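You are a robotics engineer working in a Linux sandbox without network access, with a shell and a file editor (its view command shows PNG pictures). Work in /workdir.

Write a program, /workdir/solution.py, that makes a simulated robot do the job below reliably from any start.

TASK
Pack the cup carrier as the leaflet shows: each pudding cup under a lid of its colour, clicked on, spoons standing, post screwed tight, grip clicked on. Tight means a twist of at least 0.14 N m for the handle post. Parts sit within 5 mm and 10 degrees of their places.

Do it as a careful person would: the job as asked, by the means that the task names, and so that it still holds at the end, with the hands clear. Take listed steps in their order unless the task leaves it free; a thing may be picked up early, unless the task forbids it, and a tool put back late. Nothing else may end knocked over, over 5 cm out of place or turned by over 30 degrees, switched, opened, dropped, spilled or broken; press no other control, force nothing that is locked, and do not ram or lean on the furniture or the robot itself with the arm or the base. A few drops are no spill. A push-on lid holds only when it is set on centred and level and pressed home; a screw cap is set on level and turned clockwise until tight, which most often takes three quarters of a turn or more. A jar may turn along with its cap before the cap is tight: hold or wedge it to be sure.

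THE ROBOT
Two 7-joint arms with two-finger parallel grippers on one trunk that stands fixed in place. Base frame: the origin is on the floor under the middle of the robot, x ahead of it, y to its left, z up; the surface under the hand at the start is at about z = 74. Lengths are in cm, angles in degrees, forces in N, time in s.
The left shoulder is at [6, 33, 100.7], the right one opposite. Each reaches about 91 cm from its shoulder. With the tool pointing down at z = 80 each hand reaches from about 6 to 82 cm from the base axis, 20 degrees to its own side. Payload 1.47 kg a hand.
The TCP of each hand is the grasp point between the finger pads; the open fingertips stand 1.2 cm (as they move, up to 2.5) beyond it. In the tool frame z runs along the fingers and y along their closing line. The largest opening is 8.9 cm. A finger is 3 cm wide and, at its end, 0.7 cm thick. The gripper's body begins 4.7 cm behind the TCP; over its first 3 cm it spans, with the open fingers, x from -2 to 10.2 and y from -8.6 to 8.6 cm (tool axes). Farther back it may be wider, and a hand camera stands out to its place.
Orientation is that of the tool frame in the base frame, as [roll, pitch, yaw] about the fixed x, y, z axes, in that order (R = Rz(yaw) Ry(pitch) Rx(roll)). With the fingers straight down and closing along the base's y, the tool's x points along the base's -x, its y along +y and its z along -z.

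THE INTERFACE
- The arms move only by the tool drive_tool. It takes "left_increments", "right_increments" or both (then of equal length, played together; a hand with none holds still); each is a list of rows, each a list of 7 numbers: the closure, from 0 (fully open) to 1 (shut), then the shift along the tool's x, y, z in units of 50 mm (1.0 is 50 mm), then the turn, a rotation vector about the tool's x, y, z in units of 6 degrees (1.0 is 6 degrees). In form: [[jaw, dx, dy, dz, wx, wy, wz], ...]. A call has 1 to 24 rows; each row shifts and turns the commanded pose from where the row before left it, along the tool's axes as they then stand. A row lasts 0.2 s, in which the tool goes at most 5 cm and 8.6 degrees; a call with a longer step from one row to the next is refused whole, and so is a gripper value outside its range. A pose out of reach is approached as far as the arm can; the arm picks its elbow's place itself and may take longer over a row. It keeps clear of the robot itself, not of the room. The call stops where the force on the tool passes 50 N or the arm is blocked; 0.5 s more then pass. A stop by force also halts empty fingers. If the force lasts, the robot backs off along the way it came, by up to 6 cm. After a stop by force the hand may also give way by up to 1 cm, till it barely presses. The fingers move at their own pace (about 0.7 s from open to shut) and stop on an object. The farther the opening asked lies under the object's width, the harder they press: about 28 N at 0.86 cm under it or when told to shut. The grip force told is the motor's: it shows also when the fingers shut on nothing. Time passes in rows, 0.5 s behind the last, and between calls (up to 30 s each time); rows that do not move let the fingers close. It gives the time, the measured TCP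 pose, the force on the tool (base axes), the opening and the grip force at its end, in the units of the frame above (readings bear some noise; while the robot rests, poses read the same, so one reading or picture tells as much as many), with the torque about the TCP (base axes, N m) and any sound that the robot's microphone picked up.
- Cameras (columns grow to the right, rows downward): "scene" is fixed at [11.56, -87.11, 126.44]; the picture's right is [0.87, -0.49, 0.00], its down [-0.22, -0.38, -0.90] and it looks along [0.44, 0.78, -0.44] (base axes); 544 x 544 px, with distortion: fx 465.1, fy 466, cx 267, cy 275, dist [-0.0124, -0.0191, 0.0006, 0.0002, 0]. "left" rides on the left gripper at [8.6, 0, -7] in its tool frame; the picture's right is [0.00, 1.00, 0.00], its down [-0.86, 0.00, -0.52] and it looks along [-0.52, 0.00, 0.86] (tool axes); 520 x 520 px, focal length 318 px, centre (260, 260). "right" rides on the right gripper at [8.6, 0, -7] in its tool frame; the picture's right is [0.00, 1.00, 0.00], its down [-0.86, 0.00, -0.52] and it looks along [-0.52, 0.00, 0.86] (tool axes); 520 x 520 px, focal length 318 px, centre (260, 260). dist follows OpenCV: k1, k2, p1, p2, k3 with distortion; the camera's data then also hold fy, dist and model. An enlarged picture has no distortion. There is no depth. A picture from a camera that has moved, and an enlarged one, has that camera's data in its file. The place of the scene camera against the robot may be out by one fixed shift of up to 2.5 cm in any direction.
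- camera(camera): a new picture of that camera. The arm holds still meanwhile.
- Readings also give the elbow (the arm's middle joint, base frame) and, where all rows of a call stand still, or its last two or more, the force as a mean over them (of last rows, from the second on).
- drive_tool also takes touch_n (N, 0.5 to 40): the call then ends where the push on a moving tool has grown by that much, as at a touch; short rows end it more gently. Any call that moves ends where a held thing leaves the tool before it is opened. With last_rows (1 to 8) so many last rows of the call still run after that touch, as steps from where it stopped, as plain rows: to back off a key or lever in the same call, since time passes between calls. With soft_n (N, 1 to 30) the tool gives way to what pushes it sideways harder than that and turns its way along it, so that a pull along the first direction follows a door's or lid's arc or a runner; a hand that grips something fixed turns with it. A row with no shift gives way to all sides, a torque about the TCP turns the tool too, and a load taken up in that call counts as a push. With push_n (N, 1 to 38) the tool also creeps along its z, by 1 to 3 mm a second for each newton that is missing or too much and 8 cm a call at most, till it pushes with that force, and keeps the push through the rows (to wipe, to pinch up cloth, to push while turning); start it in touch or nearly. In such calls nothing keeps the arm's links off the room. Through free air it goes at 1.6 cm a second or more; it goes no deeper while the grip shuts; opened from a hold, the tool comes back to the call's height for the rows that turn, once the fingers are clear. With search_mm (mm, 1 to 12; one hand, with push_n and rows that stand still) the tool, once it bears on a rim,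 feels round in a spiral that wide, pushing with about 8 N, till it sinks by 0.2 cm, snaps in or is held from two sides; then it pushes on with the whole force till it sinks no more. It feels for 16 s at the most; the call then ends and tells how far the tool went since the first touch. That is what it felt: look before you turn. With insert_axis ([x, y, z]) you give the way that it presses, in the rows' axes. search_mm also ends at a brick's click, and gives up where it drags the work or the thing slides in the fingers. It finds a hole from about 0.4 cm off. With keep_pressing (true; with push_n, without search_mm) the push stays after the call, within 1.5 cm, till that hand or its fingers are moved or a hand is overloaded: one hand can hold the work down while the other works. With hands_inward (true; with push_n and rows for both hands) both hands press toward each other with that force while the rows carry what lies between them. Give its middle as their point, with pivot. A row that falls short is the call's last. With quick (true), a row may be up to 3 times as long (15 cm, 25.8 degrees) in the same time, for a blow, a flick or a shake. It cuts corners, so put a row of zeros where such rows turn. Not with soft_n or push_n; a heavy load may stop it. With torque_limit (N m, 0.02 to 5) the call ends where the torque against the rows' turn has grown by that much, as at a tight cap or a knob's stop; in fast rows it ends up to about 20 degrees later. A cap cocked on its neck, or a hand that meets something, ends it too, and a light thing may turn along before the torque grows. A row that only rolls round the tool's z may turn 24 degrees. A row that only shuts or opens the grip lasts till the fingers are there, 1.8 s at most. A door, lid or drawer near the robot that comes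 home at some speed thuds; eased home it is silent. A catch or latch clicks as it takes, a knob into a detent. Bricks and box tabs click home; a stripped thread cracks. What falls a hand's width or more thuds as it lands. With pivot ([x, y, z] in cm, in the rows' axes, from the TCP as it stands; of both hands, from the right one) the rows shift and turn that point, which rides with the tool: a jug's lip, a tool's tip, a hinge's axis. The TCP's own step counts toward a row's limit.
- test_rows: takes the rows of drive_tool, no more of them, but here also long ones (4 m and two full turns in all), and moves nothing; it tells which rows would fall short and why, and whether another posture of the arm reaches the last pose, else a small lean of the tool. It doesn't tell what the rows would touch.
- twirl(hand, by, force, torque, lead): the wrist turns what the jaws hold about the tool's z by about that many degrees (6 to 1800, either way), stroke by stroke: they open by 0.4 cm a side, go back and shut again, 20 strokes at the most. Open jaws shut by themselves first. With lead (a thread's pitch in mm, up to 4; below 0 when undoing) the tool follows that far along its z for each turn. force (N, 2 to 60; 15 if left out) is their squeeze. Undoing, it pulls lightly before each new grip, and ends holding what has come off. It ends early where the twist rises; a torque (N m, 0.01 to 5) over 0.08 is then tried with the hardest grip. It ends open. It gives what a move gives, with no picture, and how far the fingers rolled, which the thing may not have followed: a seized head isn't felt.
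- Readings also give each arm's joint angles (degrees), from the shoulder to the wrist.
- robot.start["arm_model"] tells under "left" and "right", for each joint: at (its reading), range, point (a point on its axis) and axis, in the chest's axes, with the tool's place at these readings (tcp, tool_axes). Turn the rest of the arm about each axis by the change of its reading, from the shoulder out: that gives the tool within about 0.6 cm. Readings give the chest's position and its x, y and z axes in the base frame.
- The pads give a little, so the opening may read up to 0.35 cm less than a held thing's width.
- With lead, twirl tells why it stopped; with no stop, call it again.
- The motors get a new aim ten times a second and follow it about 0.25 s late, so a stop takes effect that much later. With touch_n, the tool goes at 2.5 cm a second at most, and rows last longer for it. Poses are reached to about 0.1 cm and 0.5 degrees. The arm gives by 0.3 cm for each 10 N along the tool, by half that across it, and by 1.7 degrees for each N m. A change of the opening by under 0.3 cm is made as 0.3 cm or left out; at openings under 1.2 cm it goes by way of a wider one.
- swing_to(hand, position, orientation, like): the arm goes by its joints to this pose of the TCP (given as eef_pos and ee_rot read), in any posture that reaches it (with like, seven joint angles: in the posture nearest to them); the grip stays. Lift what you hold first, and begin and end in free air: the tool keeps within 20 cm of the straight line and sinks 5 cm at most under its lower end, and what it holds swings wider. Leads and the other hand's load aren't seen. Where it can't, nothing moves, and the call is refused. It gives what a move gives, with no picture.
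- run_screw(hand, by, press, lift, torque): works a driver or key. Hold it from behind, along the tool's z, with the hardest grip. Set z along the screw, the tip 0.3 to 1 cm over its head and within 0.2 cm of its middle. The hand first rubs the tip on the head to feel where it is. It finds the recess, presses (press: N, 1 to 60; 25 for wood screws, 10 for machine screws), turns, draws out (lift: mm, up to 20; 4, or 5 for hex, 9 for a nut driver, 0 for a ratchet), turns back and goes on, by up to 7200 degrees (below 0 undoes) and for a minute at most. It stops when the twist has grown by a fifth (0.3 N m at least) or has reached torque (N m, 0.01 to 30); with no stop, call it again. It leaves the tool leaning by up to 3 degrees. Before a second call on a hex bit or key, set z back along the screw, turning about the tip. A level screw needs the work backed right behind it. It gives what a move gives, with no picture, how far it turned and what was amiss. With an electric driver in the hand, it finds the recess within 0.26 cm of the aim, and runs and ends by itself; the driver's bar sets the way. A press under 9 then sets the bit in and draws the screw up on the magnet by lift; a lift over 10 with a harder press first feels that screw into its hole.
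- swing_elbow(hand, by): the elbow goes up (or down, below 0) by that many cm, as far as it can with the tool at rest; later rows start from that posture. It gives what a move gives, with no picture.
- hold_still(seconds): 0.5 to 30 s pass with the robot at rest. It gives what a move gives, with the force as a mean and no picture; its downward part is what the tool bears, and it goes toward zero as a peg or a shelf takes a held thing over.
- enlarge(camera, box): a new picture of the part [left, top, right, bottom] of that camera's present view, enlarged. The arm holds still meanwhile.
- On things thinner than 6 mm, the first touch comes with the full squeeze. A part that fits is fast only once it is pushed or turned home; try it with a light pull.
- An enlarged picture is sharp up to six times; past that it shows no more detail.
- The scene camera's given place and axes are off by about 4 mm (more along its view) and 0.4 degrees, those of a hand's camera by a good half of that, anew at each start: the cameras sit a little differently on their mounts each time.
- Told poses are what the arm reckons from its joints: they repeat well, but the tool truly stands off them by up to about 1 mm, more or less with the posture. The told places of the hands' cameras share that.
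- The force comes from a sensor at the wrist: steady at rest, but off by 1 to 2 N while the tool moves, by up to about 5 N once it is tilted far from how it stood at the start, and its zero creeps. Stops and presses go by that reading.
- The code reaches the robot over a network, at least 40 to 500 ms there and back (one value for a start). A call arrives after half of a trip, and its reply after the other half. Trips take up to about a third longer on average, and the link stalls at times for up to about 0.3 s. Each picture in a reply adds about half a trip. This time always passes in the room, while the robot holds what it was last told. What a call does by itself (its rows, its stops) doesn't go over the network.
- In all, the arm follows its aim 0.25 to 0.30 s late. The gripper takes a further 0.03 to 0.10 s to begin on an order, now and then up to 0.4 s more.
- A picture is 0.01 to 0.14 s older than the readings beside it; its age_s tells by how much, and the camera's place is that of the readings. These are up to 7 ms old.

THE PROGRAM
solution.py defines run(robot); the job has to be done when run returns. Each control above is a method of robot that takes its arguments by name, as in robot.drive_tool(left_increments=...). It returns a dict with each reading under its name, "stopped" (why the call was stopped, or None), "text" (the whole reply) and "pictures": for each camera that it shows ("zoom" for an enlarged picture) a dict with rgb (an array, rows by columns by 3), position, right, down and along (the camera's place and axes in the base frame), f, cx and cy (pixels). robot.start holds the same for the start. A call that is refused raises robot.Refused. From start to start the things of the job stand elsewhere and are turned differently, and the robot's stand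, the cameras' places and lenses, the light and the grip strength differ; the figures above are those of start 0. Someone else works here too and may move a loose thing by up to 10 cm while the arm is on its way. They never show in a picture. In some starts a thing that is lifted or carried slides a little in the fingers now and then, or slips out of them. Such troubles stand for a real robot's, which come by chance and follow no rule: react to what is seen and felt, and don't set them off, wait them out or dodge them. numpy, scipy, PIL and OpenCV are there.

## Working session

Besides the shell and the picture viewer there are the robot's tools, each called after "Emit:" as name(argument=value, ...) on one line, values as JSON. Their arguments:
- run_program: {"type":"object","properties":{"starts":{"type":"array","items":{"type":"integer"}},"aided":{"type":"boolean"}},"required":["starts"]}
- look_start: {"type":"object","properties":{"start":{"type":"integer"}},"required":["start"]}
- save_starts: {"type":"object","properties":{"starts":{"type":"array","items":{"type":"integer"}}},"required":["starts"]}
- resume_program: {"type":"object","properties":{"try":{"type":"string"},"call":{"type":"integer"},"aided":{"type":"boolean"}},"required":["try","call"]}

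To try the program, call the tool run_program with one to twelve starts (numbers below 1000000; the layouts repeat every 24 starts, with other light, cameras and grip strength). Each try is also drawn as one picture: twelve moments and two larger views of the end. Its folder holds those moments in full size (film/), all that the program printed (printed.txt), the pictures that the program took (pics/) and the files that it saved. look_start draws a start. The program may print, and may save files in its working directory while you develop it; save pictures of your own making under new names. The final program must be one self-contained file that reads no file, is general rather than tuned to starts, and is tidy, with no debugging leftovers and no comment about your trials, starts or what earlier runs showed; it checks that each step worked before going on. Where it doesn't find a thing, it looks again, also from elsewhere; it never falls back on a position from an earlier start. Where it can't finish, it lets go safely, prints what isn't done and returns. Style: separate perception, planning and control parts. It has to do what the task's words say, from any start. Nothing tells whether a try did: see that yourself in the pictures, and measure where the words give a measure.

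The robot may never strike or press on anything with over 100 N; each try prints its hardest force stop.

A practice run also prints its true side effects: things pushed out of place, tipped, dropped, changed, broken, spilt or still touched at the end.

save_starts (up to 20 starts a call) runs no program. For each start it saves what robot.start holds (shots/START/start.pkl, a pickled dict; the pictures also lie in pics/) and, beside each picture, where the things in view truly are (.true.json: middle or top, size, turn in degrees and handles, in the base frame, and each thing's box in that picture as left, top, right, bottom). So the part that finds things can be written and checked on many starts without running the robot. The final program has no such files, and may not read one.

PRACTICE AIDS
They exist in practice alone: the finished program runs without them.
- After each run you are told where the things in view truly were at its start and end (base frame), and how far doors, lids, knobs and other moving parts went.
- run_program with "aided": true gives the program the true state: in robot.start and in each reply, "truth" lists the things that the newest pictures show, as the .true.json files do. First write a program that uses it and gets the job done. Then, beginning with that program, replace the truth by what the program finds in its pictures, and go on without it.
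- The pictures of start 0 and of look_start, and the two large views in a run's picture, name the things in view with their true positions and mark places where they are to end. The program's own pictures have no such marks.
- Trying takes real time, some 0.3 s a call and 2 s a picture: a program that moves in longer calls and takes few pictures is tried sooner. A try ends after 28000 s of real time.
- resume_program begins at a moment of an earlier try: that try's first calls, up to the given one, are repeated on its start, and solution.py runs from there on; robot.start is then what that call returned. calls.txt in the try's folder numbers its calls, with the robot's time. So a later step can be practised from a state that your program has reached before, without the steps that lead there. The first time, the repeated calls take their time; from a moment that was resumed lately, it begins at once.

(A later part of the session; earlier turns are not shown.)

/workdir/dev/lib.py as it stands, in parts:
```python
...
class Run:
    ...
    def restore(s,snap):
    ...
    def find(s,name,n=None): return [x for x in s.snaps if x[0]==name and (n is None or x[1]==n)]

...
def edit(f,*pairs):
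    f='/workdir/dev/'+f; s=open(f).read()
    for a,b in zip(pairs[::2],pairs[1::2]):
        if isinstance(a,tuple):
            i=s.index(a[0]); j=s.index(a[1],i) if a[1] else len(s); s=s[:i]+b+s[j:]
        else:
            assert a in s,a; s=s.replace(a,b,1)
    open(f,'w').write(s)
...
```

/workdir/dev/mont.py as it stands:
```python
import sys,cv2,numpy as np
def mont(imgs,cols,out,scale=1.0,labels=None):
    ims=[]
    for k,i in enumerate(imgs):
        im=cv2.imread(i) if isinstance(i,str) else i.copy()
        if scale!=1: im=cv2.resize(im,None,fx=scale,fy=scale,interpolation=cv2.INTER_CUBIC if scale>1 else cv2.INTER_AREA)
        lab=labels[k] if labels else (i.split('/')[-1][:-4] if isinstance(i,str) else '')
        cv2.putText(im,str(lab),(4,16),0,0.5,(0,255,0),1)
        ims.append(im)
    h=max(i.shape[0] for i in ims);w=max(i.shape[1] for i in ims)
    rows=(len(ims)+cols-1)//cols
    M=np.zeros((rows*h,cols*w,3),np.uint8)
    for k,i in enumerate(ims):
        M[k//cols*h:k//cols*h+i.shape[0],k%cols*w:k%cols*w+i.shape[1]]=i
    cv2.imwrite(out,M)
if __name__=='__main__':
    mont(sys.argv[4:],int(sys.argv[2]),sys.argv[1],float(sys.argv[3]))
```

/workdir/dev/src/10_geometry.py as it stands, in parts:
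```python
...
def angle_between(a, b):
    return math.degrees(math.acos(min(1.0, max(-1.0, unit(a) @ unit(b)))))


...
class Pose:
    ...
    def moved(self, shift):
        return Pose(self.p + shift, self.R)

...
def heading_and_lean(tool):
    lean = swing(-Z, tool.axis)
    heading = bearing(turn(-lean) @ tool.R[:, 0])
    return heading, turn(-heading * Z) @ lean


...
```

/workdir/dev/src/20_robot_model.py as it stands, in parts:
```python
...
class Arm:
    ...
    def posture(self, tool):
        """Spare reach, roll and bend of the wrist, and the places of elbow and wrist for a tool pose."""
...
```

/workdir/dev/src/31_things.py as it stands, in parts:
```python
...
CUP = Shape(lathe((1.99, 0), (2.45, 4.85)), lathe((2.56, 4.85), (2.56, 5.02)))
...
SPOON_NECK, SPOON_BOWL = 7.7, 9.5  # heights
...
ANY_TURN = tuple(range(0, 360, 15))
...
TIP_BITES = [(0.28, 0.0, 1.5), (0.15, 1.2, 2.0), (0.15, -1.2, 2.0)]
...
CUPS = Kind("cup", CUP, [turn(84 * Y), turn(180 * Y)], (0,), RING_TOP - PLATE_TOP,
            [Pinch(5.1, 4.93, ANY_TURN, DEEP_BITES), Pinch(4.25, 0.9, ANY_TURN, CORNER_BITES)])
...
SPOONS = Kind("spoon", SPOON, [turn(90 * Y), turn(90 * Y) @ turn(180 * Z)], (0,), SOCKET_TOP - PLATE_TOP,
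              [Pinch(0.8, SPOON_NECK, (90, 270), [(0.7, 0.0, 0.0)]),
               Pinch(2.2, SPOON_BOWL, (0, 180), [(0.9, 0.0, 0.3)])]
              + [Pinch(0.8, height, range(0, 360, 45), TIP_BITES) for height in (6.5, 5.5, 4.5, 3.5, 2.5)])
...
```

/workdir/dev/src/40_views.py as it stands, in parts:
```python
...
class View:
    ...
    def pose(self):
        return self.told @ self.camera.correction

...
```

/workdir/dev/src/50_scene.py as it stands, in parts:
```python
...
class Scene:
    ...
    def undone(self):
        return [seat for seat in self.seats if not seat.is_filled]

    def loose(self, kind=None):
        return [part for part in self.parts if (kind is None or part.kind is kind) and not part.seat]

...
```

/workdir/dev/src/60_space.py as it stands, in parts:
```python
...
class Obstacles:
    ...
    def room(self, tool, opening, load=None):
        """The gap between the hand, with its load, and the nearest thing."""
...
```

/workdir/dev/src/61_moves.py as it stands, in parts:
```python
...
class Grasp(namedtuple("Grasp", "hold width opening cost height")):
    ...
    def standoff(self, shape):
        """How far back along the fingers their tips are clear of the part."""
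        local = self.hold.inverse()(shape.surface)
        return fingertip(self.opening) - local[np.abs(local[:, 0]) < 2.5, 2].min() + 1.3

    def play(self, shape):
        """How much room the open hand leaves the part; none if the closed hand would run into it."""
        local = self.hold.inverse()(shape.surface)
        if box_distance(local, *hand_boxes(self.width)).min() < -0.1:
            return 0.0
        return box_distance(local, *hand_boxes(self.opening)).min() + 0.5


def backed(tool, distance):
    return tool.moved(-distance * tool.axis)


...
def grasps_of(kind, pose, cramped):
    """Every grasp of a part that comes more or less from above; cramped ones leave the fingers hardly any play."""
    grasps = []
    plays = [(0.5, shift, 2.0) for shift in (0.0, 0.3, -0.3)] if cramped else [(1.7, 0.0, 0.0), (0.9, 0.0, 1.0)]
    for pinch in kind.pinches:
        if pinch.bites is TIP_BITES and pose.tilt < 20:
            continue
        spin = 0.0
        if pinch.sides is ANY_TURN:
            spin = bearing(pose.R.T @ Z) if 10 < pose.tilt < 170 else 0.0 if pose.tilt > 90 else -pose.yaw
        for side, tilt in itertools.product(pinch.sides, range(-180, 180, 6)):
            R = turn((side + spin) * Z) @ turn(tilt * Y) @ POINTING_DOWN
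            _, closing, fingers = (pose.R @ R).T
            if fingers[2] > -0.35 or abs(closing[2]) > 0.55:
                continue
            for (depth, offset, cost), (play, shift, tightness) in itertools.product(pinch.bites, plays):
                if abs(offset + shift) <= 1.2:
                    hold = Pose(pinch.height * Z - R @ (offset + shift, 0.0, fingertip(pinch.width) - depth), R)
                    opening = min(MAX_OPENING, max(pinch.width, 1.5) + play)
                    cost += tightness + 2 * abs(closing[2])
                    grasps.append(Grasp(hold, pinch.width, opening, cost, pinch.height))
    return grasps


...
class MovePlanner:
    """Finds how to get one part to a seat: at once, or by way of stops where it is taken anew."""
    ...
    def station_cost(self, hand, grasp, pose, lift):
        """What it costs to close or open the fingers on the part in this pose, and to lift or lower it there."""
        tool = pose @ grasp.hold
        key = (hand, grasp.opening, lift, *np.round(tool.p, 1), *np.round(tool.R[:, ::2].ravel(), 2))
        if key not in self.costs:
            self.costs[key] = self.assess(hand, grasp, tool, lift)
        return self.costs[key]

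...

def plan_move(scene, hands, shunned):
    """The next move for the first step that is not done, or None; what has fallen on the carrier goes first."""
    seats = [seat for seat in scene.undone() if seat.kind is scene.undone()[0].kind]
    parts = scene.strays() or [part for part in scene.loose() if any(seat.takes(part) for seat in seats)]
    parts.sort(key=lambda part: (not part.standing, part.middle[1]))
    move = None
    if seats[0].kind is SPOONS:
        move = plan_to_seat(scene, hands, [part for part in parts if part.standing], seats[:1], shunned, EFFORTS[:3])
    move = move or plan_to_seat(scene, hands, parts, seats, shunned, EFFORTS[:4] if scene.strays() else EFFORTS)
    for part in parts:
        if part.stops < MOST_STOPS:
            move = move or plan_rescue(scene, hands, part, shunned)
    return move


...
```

```bash
cd /workdir/dev; cat lib.py | head -90; cat td.py
```

```text
import glob,sys,pickle,time,os
sys.path.insert(0,'/workdir/dev')
from mont import mont
for _f in sorted(glob.glob('/workdir/dev/src/*.py')): exec(compile(open(_f).read(),_f,'exec'))
STEPS=(CUPS,LIDS,SPOONS,POSTS,GRIPS)
np.set_printoptions(suppress=True,precision=2,linewidth=170)
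from tools import loadpic
def draw(view,items,scale=2,crop=None,free=False):
    im=cv2.resize(view.raw[:,:,::-1],None,fx=scale,fy=scale,interpolation=cv2.INTER_CUBIC)
    if free:
        cs,_=cv2.findContours(cv2.resize(view.free.astype('u1'),None,fx=scale,fy=scale,interpolation=0),1,1); cv2.drawContours(im,cs,-1,(255,128,0),1)
    for m,p in items:
        if (p.p-view.pose.p)@view.pose.axis<3: continue
        for u,v in view.project(p(m.edges(p,view)[0])):
            if abs(u)+abs(v)<3000: cv2.circle(im,(int(((u+.5)*scale-.5)*16),int(((v+.5)*scale-.5)*16)),11,(0,255,0) if m.tint!='teal' else (0,0,255),-1,16,4)
    if crop is not None:
        P,r=crop; u,v=(view.project(P)*scale).astype(int); r=int(r*scale); im=cv2.copyMakeBorder(im,r,r,r,r,0); u=np.clip(u,0,int(520*scale));v=np.clip(v,0,int(520*scale)); im=im[v:v+2*r,u:u+2*r]
    return im
class FakeRobot:
    class Refused(Exception): pass
    def __init__(s,k): s.start=pickle.load(open('/workdir/shots/%d/start.pkl'%k,'rb'))
def _load(f):
    out=[]
    if os.path.exists(f):
        with open(f,'rb') as o:
            while True:
                try: out.append(pickle.load(o))
                except Exception: break
    return out
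class Run:
    def __init__(s,name):
        s.dir=sorted(glob.glob('/workdir/runs/'+name))[-1]; s.name=s.dir.split('/')[-1]; s.calls=_load(s.dir+'/calls.pkl'); s.start=s.calls[0]; s.snaps=_load(s.dir+'/snaps.pkl')
        for c,p in s.start['pictures'].items(): p['rgb']=cv2.imread('%s/pics/000_%s.png'%(s.dir,c))[:,:,::-1].copy()
        s.packer=Packer(s); s.hands={h.side:h for h in s.packer.hands}
    def view(s,n):
        name,k,r=s.calls[n]; side=k['camera']; h=s.hands[side]
        h.read(next((c[2] for c in s.calls[n:0:-1] if c[0]!='camera' and side+'_eef_pos' in c[2]),s.start))
        pic=dict(r['pictures'][side]); pic['rgb']=cv2.imread(picfile(s.dir,n))[:,:,::-1].copy()
        v=View(pic,h.camera,h.pose,round(h.opening,1)); v.n=n; return v
    def shots(s,a=1,b=9999): return [n for n,c in enumerate(s.calls) if n and c[0]=='camera' and a<=n<=b]
    def truth(s,n,part,pose=None):
        T=[t for t in s.calls[n][2].get('truth') or [] if t['name'].split()[-1]==part.kind.name]; m=(pose or part.pose)(part.shape.middle)
        t=min(T,key=lambda t:np.linalg.norm(m-t['centre'])) if T else None
        return t if t and np.linalg.norm(m-t['centre'])<3 else None
    def restore(s,snap):
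        name,n,st,args=snap; P=lambda x:x and Pose(x[:3],turn(x[3:])); sc=Scene(P(st['carrier'])); sc.board=P(st['board']); sc.board_low,sc.board_high=st['low'].copy(),st['high'].copy(); sc.leaflet=P(st['leaflet'])
        sc.holders=[P(h) for h in st['holders']]; sc.rack=sc.holders[:st['rack']]; sc.seats=seats_for(st['pattern']) if st['pattern'] else []
        for side,c in st['cams'].items(): s.hands[side].camera.correction=P(c)
        for k,c,p,standing,seat,lr in st['parts']:
            part=Part(LIDDED_CUPS if k=='lidded' else next(K for K in STEPS if K.name==k),c,P(p),standing); part.label_read=lr; sc.parts.append(part)
            if seat is not None: sc.fill(sc.seats[seat],part)
        def dec(x):
            t=x[0]
            return s.view(x[1]) if t=='view' else Load(dec(x[1]),P(x[2]),Grasp(P(x[3][0]),*x[3][1:])) if t=='load' else sc.parts[x[1]] if t=='part' else sc if t=='scene' else s.hands[x[1]] if t=='hand' else P(x[1]) if t=='pose' else [dec(y) for y in x[1]] if t=='list' else x[1]
        s.scene=s.packer.scene=sc; return [dec(a) for a in args]
    def find(s,name,n=None): return [x for x in s.snaps if x[0]==name and (n is None or x[1]==n)]

def fileview(d,n,hands,opening=8.89):
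    f=picfile('/workdir/runs/'+d,n); h=hands['left' if 'left' in f else 'right']; v=View(loadpic(f),h.camera,None,opening); v.tool=v.told@h.camera.mount.inverse(); v.n=n; return v

def picfile(d,n):
    """the picture of call n"""
    cams=[int(l.split()[0]) for l in open(d+'/calls.txt') if l.split()[-1] in('camera','enlarge')]
    return sorted(glob.glob(d+'/pics/*.png'),key=lambda f:int(f.split('/')[-1].split('_')[0]))[3+cams.index(n)]
def edit(f,*pairs):
    f='/workdir/dev/'+f; s=open(f).read()
    for a,b in zip(pairs[::2],pairs[1::2]):
        if isinstance(a,tuple):
            i=s.index(a[0]); j=s.index(a[1],i) if a[1] else len(s); s=s[:i]+b+s[j:]
        else:
            assert a in s,a; s=s.replace(a,b,1)
    open(f,'w').write(s)
def old(k):
    d=pickle.load(open('/workdir/runs/008_start%d/data.pkl'%k,'rb')); c=pickle.load(open('/workdir/dev/calib.pkl','rb'))[k]; H={h.side:h for h in Packer(FakeRobot(k)).hands}
    H['left'].camera.set_error(c[2]); H['right'].camera.set_error(c[3]); V=[View(s['pic'],H[s['side']].camera,Pose(s['p'],s['R']),round(s['w'],1)) for s in d['shots']]
    sc=Scene(Pose(c[0],c[1])); return sc,[V[i] for i in (0,1,2,6,7,8)]
"""offline planner test with dropped parts: td.py CASE..."""
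from tp import *
def upto(k,nseats):
    sc=layout(k); P=Packer(FakeRobot(k))
    for s in sc.seats[:nseats]:
        c=[p for p in sc.loose() if s.takes(p)]; c.sort(key=lambda p:p.middle[1])
        p=c[0] if c else Part(s.kind,s.colour or ('teal' if s.kind is SPOONS else None),None,True)
        if not c: sc.parts.append(p)
        p.pose=sc.seat_pose(s); p.standing=True; sc.fill(s,p)
        if s.kind is LIDS: sc.join(p)
    return sc,P
def drop(sc,K,xy,floor,R,colour=None):
    c=[p for p in sc.loose(K) if any(s.takes(p) for s in sc.undone())]
    p=c[0] if c else Part(K,next(s for s in sc.undone() if s.kind is K).colour or ('teal' if K is SPOONS else None),None,False)
    if not c: sc.parts.append(p)
    q=Pose((0,0,0),R); p.pose=q.moved(sc.carrier((*xy,floor))-flat(q(K.shape.middle))-K.shape.lowest(q)*Z); p.standing=False
    for o in sc.loose():
        if o is not p and contact(p,o)>0: sc.forget(o)
    return p
L=lambda yaw,t=90:turn(yaw*Z)@turn(t*Y)
CASES=dict(
 cup3=(3,5,CUPS,(19.3,29.7),-1.6,L(-8,84)), cup3b=(3,5,CUPS,(19.3,24),-1.6,L(90,84)), cup3c=(3,5,CUPS,(19.3,24),-1.6,L(180,84)),
 cupon=(2,2,CUPS,(-3,-4),2.8,L(40,84)), cupinv=(2,2,CUPS,(-3,22),0,L(40,180)),
 lid4=(8,8,LIDS,(0.1,4.7),0.8,L(0,0)), lid4b=(2,8,LIDS,(0,-4.1),0.8,L(0,0)), lidtop=(2,7,LIDS,(-1,-4),5.82,L(0,0)), lidinv=(2,7,LIDS,(-3,22),0,L(0,180)),
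 lidinvtop=(2,7,LIDS,(-4.5,-4),5.82,L(0,180)), lidedge=(2,7,LIDS,(0,-8),0.8,L(0,85)), lidlean=(2,7,LIDS,(-9.5,0),0,L(180,55)),
 sp4=(4,14,SPOONS,(7.0,25.8),0,L(90)), spfree=(2,14,SPOONS,(-4,24),0,L(30)), spfree2=(0,14,SPOONS,(-4,24),0,L(200)), spx=(7,14,SPOONS,(0.8,4.0),0.8,L(180)),
 spy=(7,14,SPOONS,(0.9,-4),0.8,L(90)), sptop=(7,14,SPOONS,(-1,4),6.8,L(40)), spside=(2,14,SPOONS,(-10.2,2),0,L(90)), spback=(2,14,SPOONS,(12,0),0,L(90)),
 post=(2,18,POSTS,(0,-25),0,L(30,87)), post2=(0,18,POSTS,(5,-22),0,L(200,87)), posttop=(2,18,POSTS,(-3,-4),6.8,L(70,87)),
 gripinv=(2,19,GRIPS,(0,-25),0,L(30,180)), griptop=(2,19,GRIPS,(-4,-4),6.8,L(10,90)),
)
for name in sys.argv[1:]:
    k,n,K,xy,fl,R=CASES[name]; sc,P=upto(k,n); p=drop(sc,K,xy,fl,R); T0=time.time()
    n,out=play(sc,P,lambda:p.seat or p not in sc.parts,True)
    print(name,'%d moves %.0fs'%(n,time.time()-T0),', '.join(out),flush=True)
```

```bash
cd /workdir; grep -E "PLAN" runs/019_start6/log.txt | cut -c1-200 | head -14; awk '$1>=745 && $1<=770' runs/023_start47/log.txt | cut -c1-220
```

```text
 113 PLAN pink cup[49.6  2.1 78.1] t0 y150 s0.79 left w5.1/6.8 c0.0 h45 l0 -> pink cup at (-4.5, 0.0) h-105 l0 0s clock 180
 132 PLAN pink cup[61.5 -7.9 78.9] t0 y6 s0.98 left w5.1/6.8 c0.0 h-90 l0 -> pink cup at (-4.5, 0.0) h-96 l0 0s clock 203
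 151 PLAN pink cup[57.1 13.5 78.1] t0 y130 s1.00 right w5.1/6.8 c0.0 h135 l0 -> pink cup at (4.5, -8.0) h5 l0 0s clock 221
 175 PLAN brown cup[66.2 17.2 78.1] t0 y-166 s0.99 left w5.1/6.8 c0.0 h135 l-6 -> brown cup at (4.5, 8.0) h-59 l-6 1s clock 256
 213 PLAN brown cup[53.1 22.3 78.1] t0 y-86 s0.99 right w5.1/6.8 c0.0 h-0 l-6 -> brown cup at (-4.5, -8.0) h86 l-6 1s clock 315
 238 PLAN yellow cup[64.2 31.2 78.1] t0 y-136 s0.85 left w5.1/6.8 c0.0 h120 l0 -> yellow cup at (-4.5, 8.0) h-104 l0 0s clock 352
 261 PLAN yellow cup[61.4 -0.1 79. ] t0 y70 s1.00 left w5.1/6.8 c0.0 h-75 l0 -> yellow cup at (-4.5, 8.0) h-145 l0 0s clock 387
 282 PLAN yellow cup[87.3 24.4 76.4] t82 y-124 s0.85 LYING left w4.2/6.0 c1.5 h-0 l-20 -> stop [54. 13. 78.] t84 h30 l-18 4s clock 409
 304 PLAN yellow cup[56.5 14.2 78. ] t84 y-94 s0.98 LYING left w5.1/6.8 c0.0 h30 l12 -> stop [63. 13. 76.] t0 h-86 l-72 3s clock 442
 326 PLAN yellow cup[63.5 13.  78.1] t0 y154 s0.99 right w5.1/6.8 c0.0 h45 l-6 -> yellow cup at (4.5, 0.0) h-108 l-6 2s clock 477
 346 PLAN brown lid[ 62.  -44.   76.4] t0 y0 s1.00 right w5.5/7.2 c0.0 h-75 l0 -> brown lid at (-4.5, -8.0) h-60 l0 0s clock 507
 367 PLAN pink lid[ 57.5 -34.9  76.4] t0 y0 s0.97 right w5.5/7.2 c0.0 h-30 l0 -> pink lid at (4.5, -8.0) h-30 l0 0s clock 530
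 388 PLAN pink lid[ 67.4 -28.1  76.4] t0 y0 s0.98 right w5.5/7.2 c0.3 h-45 l0 -> pink lid at (-4.5, 0.0) h-45 l0 0s clock 553
 435 PLAN pink lid[ 67.1 -28.8  76.4] t0 y0 s0.97 right w5.5/7.2 c0.0 h45 l0 -> pink lid at (-4.5, 0.0) h45 l0 0s clock 596
 750   forget spoon[62.2  8.9 76.8] t90 y72 s1.00 LYING
 750 SURVEY [0, 0, 6, 1, 1] seated 8 3s grip[ 72.7 -32.   77.1] t0 y119 s0.73; spoon[62.2  8.9 76.8] t90 y74 s1.00 LYING
 750 PLAN spoon[62.2  8.9 76.8] t90 y74 s1.00 LYING left w0.8/3.2 c1.9 h62 l6 -> stop [50. 16. 77.] t90 h-118 l6 1s clock 1039
 753   track spoon[62.1  8.8 76.8] t90 y74 s0.96 LYING moved [-0.06 -0.11 -0.  ]   [err [-0.12 -0.11 -0.02] tilt 90 yawerr 11]
 755   feel short 0.07 lateral [-0.02 -0.03] F [ 0.8 -0.4 -0.1]
 761   load shift [-0.01  0.03  0.  ] rot [0.  0.  0.3] s0.82 n34  [err [0.08 0.17 0.05] tilt 91 yawerr 11]
 765   feel short 0.15 lateral [ 0.02 -0.01] F [ 0.8 -0.5  0.6]
 768   track spoon[51.8 21.2 76.1] t90 y-105 s0.83 LYING moved [-0.24  0.01 -0.  ]   [err [0.01 0.04 0.11] tilt 90 yawerr 11]
 768 PLAN spoon[69.9 25.4 81.1] t0 y0 s1.00 left w0.8/3.2 c0.0 h-90 l0 -> spoon at (-7.29, -4.0) h-90 l0 0s clock 1062
```

```bash
cd /workdir/dev; cat > /tmp/a.py <<'P'
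from lib import *
for name,n in (('023_start30',803),('023_start47',836)):
    R=Run(name); sn=[s for s in R.find('plan_move') if s[1]>=n-2][0]; sc,hands,shunned=R.restore(sn)
    print(name,sn[1],len(shunned))
    sp=[p for p in sc.loose(SPOONS)][0]; print(sp.pose.p,sp.pose.tilt,sp.pose.yaw,sp.pose.R.round(2).tolist(),sc.board_level, sp.pose(SPOON_BOWL*Z))
    seats=[s for s in sc.undone() if s.kind is SPOONS]
    pl=MovePlanner(sc,hands,sp,[],seats)
    G=grasps_of(SPOONS,sp.pose,False)
    ok=[]
    for g in G:
        for h in hands:
            c=pl.station_cost(h,g,sp.pose,3.9)
            if c<99: ok.append((round(c+g.cost,1),h.side,g.height,round(heading_and_lean(sp.pose@g.hold)[0]),round(angle_between((sp.pose@g.hold).axis,-Z)),round(angle_between(g.hold.axis,-Z)),g.opening))
    print(len(G),len(ok)); print(sorted(ok)[:12])
    t=time.time(); m=plan_move(sc,hands,[]); print(m and (m.goal.pose.p,m.goal.seat),time.time()-t)
P
python3 - < /tmp/a.py; python3 td.py spfree spfree2 sp4 | cut -c1-300
```

```text
023_start30 803 0
[54.61 11.6  76.09] 90.72172017670212 73.20988198115627 [[-0.2, -0.84, 0.5], [0.1, 0.49, 0.87], [-0.97, 0.23, -0.01]] 75.5941360134435 [59.35 19.83 75.97]
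2792 0
[]
None 11.9210364818573
023_start47 836 1
[49.3  16.29 76.13] 90.24860861576256 -105.33067237751705 [[0.18, 0.87, 0.45], [-0.09, -0.44, 0.89], [0.98, -0.2, -0.0]] 75.58413601339933 [53.6  24.77 76.09]
1472 0
[]
None 9.267200469970703
spfree 5 moves 2s Lspoon 0/0, Lspoon 0/0, Lspoon 0/0, Lspoon>stop0 0/-90, Lspoon 0/0
spfree2 5 moves 2s Lspoon 0/0, Lspoon 11/11, Lspoon 0/0, Lspoon>stop0 -60/29, Lspoon 0/0
sp4 6 moves 5s Lspoon 0/0, Lspoon -17/-17, Lspoon 0/0, slide [-6.  0.  0.] l0 3s, Lspoon>stop0 0/-90, Lspoon 0/0
```

```bash
cd /workdir/dev; python3 - <<'P'
from lib import *
edit('src/61_moves.py',"        if pinch.sides is ANY_TURN:\n","        if pinch.sides is ANY_TURN or pinch.bites is TIP_BITES:\n")
P
python3 - < /tmp/a.py; python3 - <<'P'
from lib import *
R=Run('023_start30'); sn=R.find('plan_move',328)[0]; sc,hands,shunned=R.restore(sn)
cup=[p for p in sc.loose(CUPS)][0]; print(cup.pose.p,cup.pose.tilt,cup.pose.yaw, cup.middle)
seats=[s for s in sc.undone() if s.kind is CUPS]
pl=MovePlanner(sc,hands,cup,[],seats); h=R.hands['left']
out=[]
for g in grasps_of(CUPS,cup.pose,False):
    tool=cup.pose@g.hold
    st=[h.arm.posture(x).slack for x in (tool,backed(tool,g.standoff(CUP)),tool.moved(3.5*Z))]
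    if min(st)>0.0:
        rm=min(pl.obstacles.room(p,o) for p,o in ((tool,g.opening),(backed(tool,g.standoff(CUP)),g.opening),(tool.moved(3.5*Z),g.width)))
        if rm>-0.2 and g.play(CUP)>0.7: out.append((round(min(min(st)-0.7,rm-0.18),2),round(min(st),2),round(rm,2),g.width,g.opening,round(g.cost,1),round(heading_and_lean(tool)[0]),round(heading_and_lean(tool)[1][1])))
for o in sorted(out)[::-1][:14]: print(o)
P
```

```text
023_start30 803 0
[54.61 11.6  76.09] 90.72172017670212 73.20988198115627 [[-0.2, -0.84, 0.5], [0.1, 0.49, 0.87], [-0.97, 0.23, -0.01]] 75.5941360134435 [59.35 19.83 75.97]
1472 524
[(np.float64(1.5), 'left', 2.5, 60, 1, 90, 3.2), (np.float64(1.5), 'left', 3.5, 60, 1, 90, 3.2), (np.float64(1.5), 'left', 4.5, 60, 1, 90, 3.2), (np.float64(1.5), 'left', 5.5, 60, 1, 90, 3.2), (np.float64(1.5), 'left', 6.5, 60, 1, 90, 3.2), (np.float64(1.5), 'right', 2.5, 60, 1, 90, 3.2), (np.float64(1.6), 'left', 2.5, -120, 1, 90, 3.2), (np.float64(1.6), 'left', 3.5, -120, 1, 90, 3.2), (np.float64(1.6), 'left', 4.5, -120, 1, 90, 3.2), (np.float64(1.6), 'left', 5.5, -120, 1, 90, 3.2), (np.float64(1.6), 'left', 6.5, -120, 1, 90, 3.2), (np.float64(1.6), 'right', 3.5, 60, 1, 90, 3.2)]
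(array([75.11, 29.1 , 75.59]), None) 1.1856458187103271
023_start47 836 1
[49.3  16.29 76.13] 90.24860861576256 -105.33067237751705 [[0.18, 0.87, 0.45], [-0.09, -0.44, 0.89], [0.98, -0.2, -0.0]] 75.58413601339933 [53.6  24.77 76.09]
1472 614
[(np.float64(1.5), 'left', 2.5, 63, 0, 90, 3.2), (np.float64(1.5), 'left', 2.5, 63, 6, 84, 3.2), (np.float64(1.5), 'left', 3.5, 63, 0, 90, 3.2), (np.float64(1.5), 'left', 3.5, 63, 6, 84, 3.2), (np.float64(1.5), 'left', 4.5, 63, 0, 90, 3.2), (np.float64(1.5), 'left', 4.5, 63, 6, 84, 3.2), (np.float64(1.5), 'left', 5.5, 63, 0, 90, 3.2), (np.float64(1.5), 'left', 5.5, 63, 6, 84, 3.2), (np.float64(1.5), 'left', 6.5, 63, 0, 90, 3.2), (np.float64(1.5), 'left', 6.5, 63, 6, 84, 3.2), (np.float64(1.5), 'right', 2.5, 63, 0, 90, 3.2), (np.float64(1.5), 'right', 2.5, 63, 6, 96, 3.2)]
(array([69.92, 34.  , 75.58]), None) 1.5298783779144287
[84.91 24.37 75.97] 82.5911181905628 -124.31166368112157 [87.4  24.32 76.29]
(np.float64(-0.01), np.float64(0.69), np.float64(0.21), 4.25, 5.95, np.float64(2.0), -1, -19)
(np.float64(-0.01), np.float64(0.69), np.float64(0.21), 4.25, 5.15, np.float64(3.0), -1, -19)
(np.float64(-0.03), np.float64(0.67), np.float64(0.45), 5.1, 6.8, np.float64(0.5), -1, -31)
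(np.float64(-0.03), np.float64(0.67), np.float64(0.45), 5.1, 6.0, np.float64(1.5), -1, -31)
(np.float64(-0.19), np.float64(0.51), np.float64(0.3), 4.25, 5.95, np.float64(1.5), -1, -19)
(np.float64(-0.19), np.float64(0.51), np.float64(0.3), 4.25, 5.15, np.float64(2.5), -1, -19)
(np.float64(-0.27), np.float64(1.28), np.float64(-0.09), 5.1, 6.8, np.float64(0.5), -1, -37)
(np.float64(-0.27), np.float64(1.28), np.float64(-0.09), 5.1, 6.0, np.float64(1.5), -1, -37)
(np.float64(-0.63), np.float64(0.07), np.float64(1.05), 5.1, 6.8, np.float64(0.3), -1, -31)
(np.float64(-0.63), np.float64(0.07), np.float64(1.05), 5.1, 6.0, np.float64(1.3), -1, -31)
```

```bash
cd /workdir/dev; cat src/70_hand.py; head -3 /workdir/runs/023_start30/calls.txt; sed -n 800,805p /workdir/runs/023_start30/calls.txt
```

```text
# ======================================================================================
# Control: one hand
# ======================================================================================

SQUEEZE = 0.9  # how far under a part's width the fingers are told to close


class Trouble(Exception):
    """A step did not go as planned."""


class NoWay(Trouble):
    """A hand cannot get to a pose."""


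def thinned(start, poses, step):
    """As few of these poses as rows of this length allow."""
    kept = []
    for pose, after in zip(poses, poses[1:] + [None]):
        if after is None or np.greater((kept or [start])[-1].apart(after), (step, 8.2)).any():
            kept.append(pose)
    return kept


class Hand:
    """An arm with its gripper and camera."""

    def __init__(self, robot, side):
        self.robot, self.side = robot, side
        self.arm = Arm(side, robot.start)
        self.read(robot.start)
        self.camera = Camera(robot.start["pictures"][side], self.pose)
        self.asked_opening, self.load = MAX_OPENING, None

    def read(self, reply):
        angles = reply[self.side + "_ee_rot"]
        self.pose = Pose(reply[self.side + "_eef_pos"], Rotation.from_euler("xyz", angles, degrees=True).as_matrix())
        self.opening = reply[self.side + "_grip_width"]
        self.force = np.array(reply[self.side + "_contact_force"])
        self.joints = reply[self.side + "_joint angles"]
        self.roll = self.arm.roll_sign * self.joints[6]
        self.stopped, self.text = reply.get("stopped"), reply.get("text", "")

    @property
    def twist(self):
        """How far the arm has drifted from the posture that the plans count on."""
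        return max(abs(self.joints[2]), abs(self.roll - self.arm.posture(self.pose).roll))

    def look(self):
        """A view of the hand's camera, without its load."""
        view = self.look_at_load()
        if self.load:
            view.hide(self.load.part.shape, self.pose @ self.load.pose)
        return view

    def look_at_load(self):
        picture = self.robot.camera(camera=self.side)["pictures"][self.side]
        return View(picture, self.camera, self.pose, round(self.opening, 1))

    def rows(self, poses, openings):
        changes = [before.inverse() @ pose for before, pose in zip([self.pose] + poses, poses)]
        return np.array([[1 - opening / MAX_OPENING, *change.p / 5, *turn_of(change.R) / 6]
                         for change, opening in zip(changes, openings)])

    def can_follow(self, poses):
        """Whether the arm would reach all these poses in turn, from its present posture."""
        poses = poses[::-math.ceil(len(poses) / 24)][::-1]
        rows = self.rows(poses, [self.asked_opening] * len(poses))
        return "fall short" not in self.robot.test_rows(**{self.side + "_increments": rows.tolist()})["text"]

    def drive(self, poses, openings=None, **options):
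        """Runs one row for each pose, up to a stop."""
        openings = openings or [self.asked_opening] * len(poses)
        self.asked_opening = openings[-1]
        for rows in np.array_split(self.rows(poses, openings), math.ceil(len(poses) / 24)):
            self.read(self.robot.drive_tool(**{self.side + "_increments": rows.tolist()}, **options))
            self.check_load()
            if "out of reach" in self.text and self.pose.apart(poses[-1])[0] > 0.5:
                raise NoWay(f"the {self.side} arm fell short")
            if self.stopped:
                if not options:
                    raise Trouble(f"the {self.side} arm was stopped")
                return

    def check_load(self):
        if self.load and ("left the tool" in self.text or self.opening < self.load.grasp.width - 0.65):
            part, self.load = self.load.part, None
            raise Trouble(f"the {part} slipped from the fingers")

    def follow(self, legs, opening):
        """Goes along the legs of a route; the fingers take their new opening once the first is behind."""
        poses, openings = [], []
        for i, leg in enumerate(legs):
            leg = thinned((poses or [self.pose])[-1], leg, 4.5 if i == 1 else 3.0)
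            leg += leg[-1:] * (i < len(legs) - 1)
            poses += leg
            openings += [self.asked_opening if i == 0 and len(legs) > 1 else opening] * len(leg)
        self.drive(poses, openings)

    def untwist(self):
        """Gives the arm the posture that the plans count on; the hand has to be in free air."""
        angles = Rotation.from_matrix(self.pose.R).as_euler("xyz", degrees=True)
        with suppress(self.robot.Refused):
            self.read(self.robot.swing_to(hand=self.side, position=self.pose.p.tolist(), orientation=angles.tolist(),
                                          like=[float(angle) for angle in self.arm.joints(self.pose)]))
        self.check_load()

    def move_to(self, goal, tolerance=0.3):
        """Goes straight to a pose, and again if the arm stays behind."""
        for _ in range(3):
            self.drive(thinned(self.pose, self.arm.sweep(self.pose, goal, roll=self.roll), 2.0))
            miss = goal.p - self.pose.p
            if max(np.linalg.norm(flat(miss)), abs(miss[2]) / 3) < tolerance and self.pose.apart(goal)[1] < 0.7:
                return

    def feel_to(self, goal, force=3.0, step=0.3):
        """Goes slowly to a pose or a touch; gives how far from the pose it ended."""
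        way = unit(goal.p - self.pose.p)
        count = math.ceil(self.pose.apart(goal)[0] / step)
        self.drive([goal.moved(-way * step * k) if k < count - 1 else self.pose.moved(way * 0.1)
                    for k in range(count - 1, -1, -1)] + [goal] * (count == 1), touch_n=force)
        return (goal.p - self.pose.p) @ way

    def set_opening(self, opening):
        self.drive([self.pose], [opening])

    def grip(self, width):
        """Closes the fingers on something of this width; tells whether it is there."""
        self.set_opening(max(0.0, width - SQUEEZE))
        return abs(self.opening - width) < 0.45

    def release(self):
        load, self.load = self.load, None
        load.part.pose = self.pose @ load.pose
        self.set_opening(load.grasp.opening)

    def push_down(self, force):
        """Pushes down by as far as the arm gives under this force, and eases off; tells whether something clicked."""
        way = -Z - 0.24 * toward(self.arm.azimuth(self.pose))
        depths = np.arange(0.2, 0.064 * force + 0.5, 0.2)
        self.drive([self.pose.moved(way * depth) for depth in depths], touch_n=force)
        clicked = "snap" in self.text
        if self.force[2] > 4:
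            self.drive([self.pose.moved(-way * 0.055 * self.force[2])])
        return clicked or "snap" in self.text

    def work_in(self, force):
        """Feels round for the hole under the load and pushes it in; tells whether something clicked."""
        self.drive([self.pose] * 2, push_n=force, search_mm=4, insert_axis=(self.pose.R.T @ -Z).tolist())
        return "snap" in self.text

    def twirl(self, angle, torque):
        """Screws in what the fingers hold and ends open; tells whether the twist reached the torque."""
        self.load = None
        self.read(self.robot.twirl(hand=self.side, by=angle, force=25, torque=torque, lead=1.0))
        self.asked_opening = min(MAX_OPENING, self.opening)
        return "rose to the torque" in self.text
1 0.2 s test_rows
2 3.7 s drive_tool
3 6.9 s drive_tool
800 1159.8 s drive_tool
801 1160.9 s drive_tool
802 1162.2 s drive_tool
803 1162.3 s camera
804 1172.7 s test_rows
805 1175.0 s drive_tool
```

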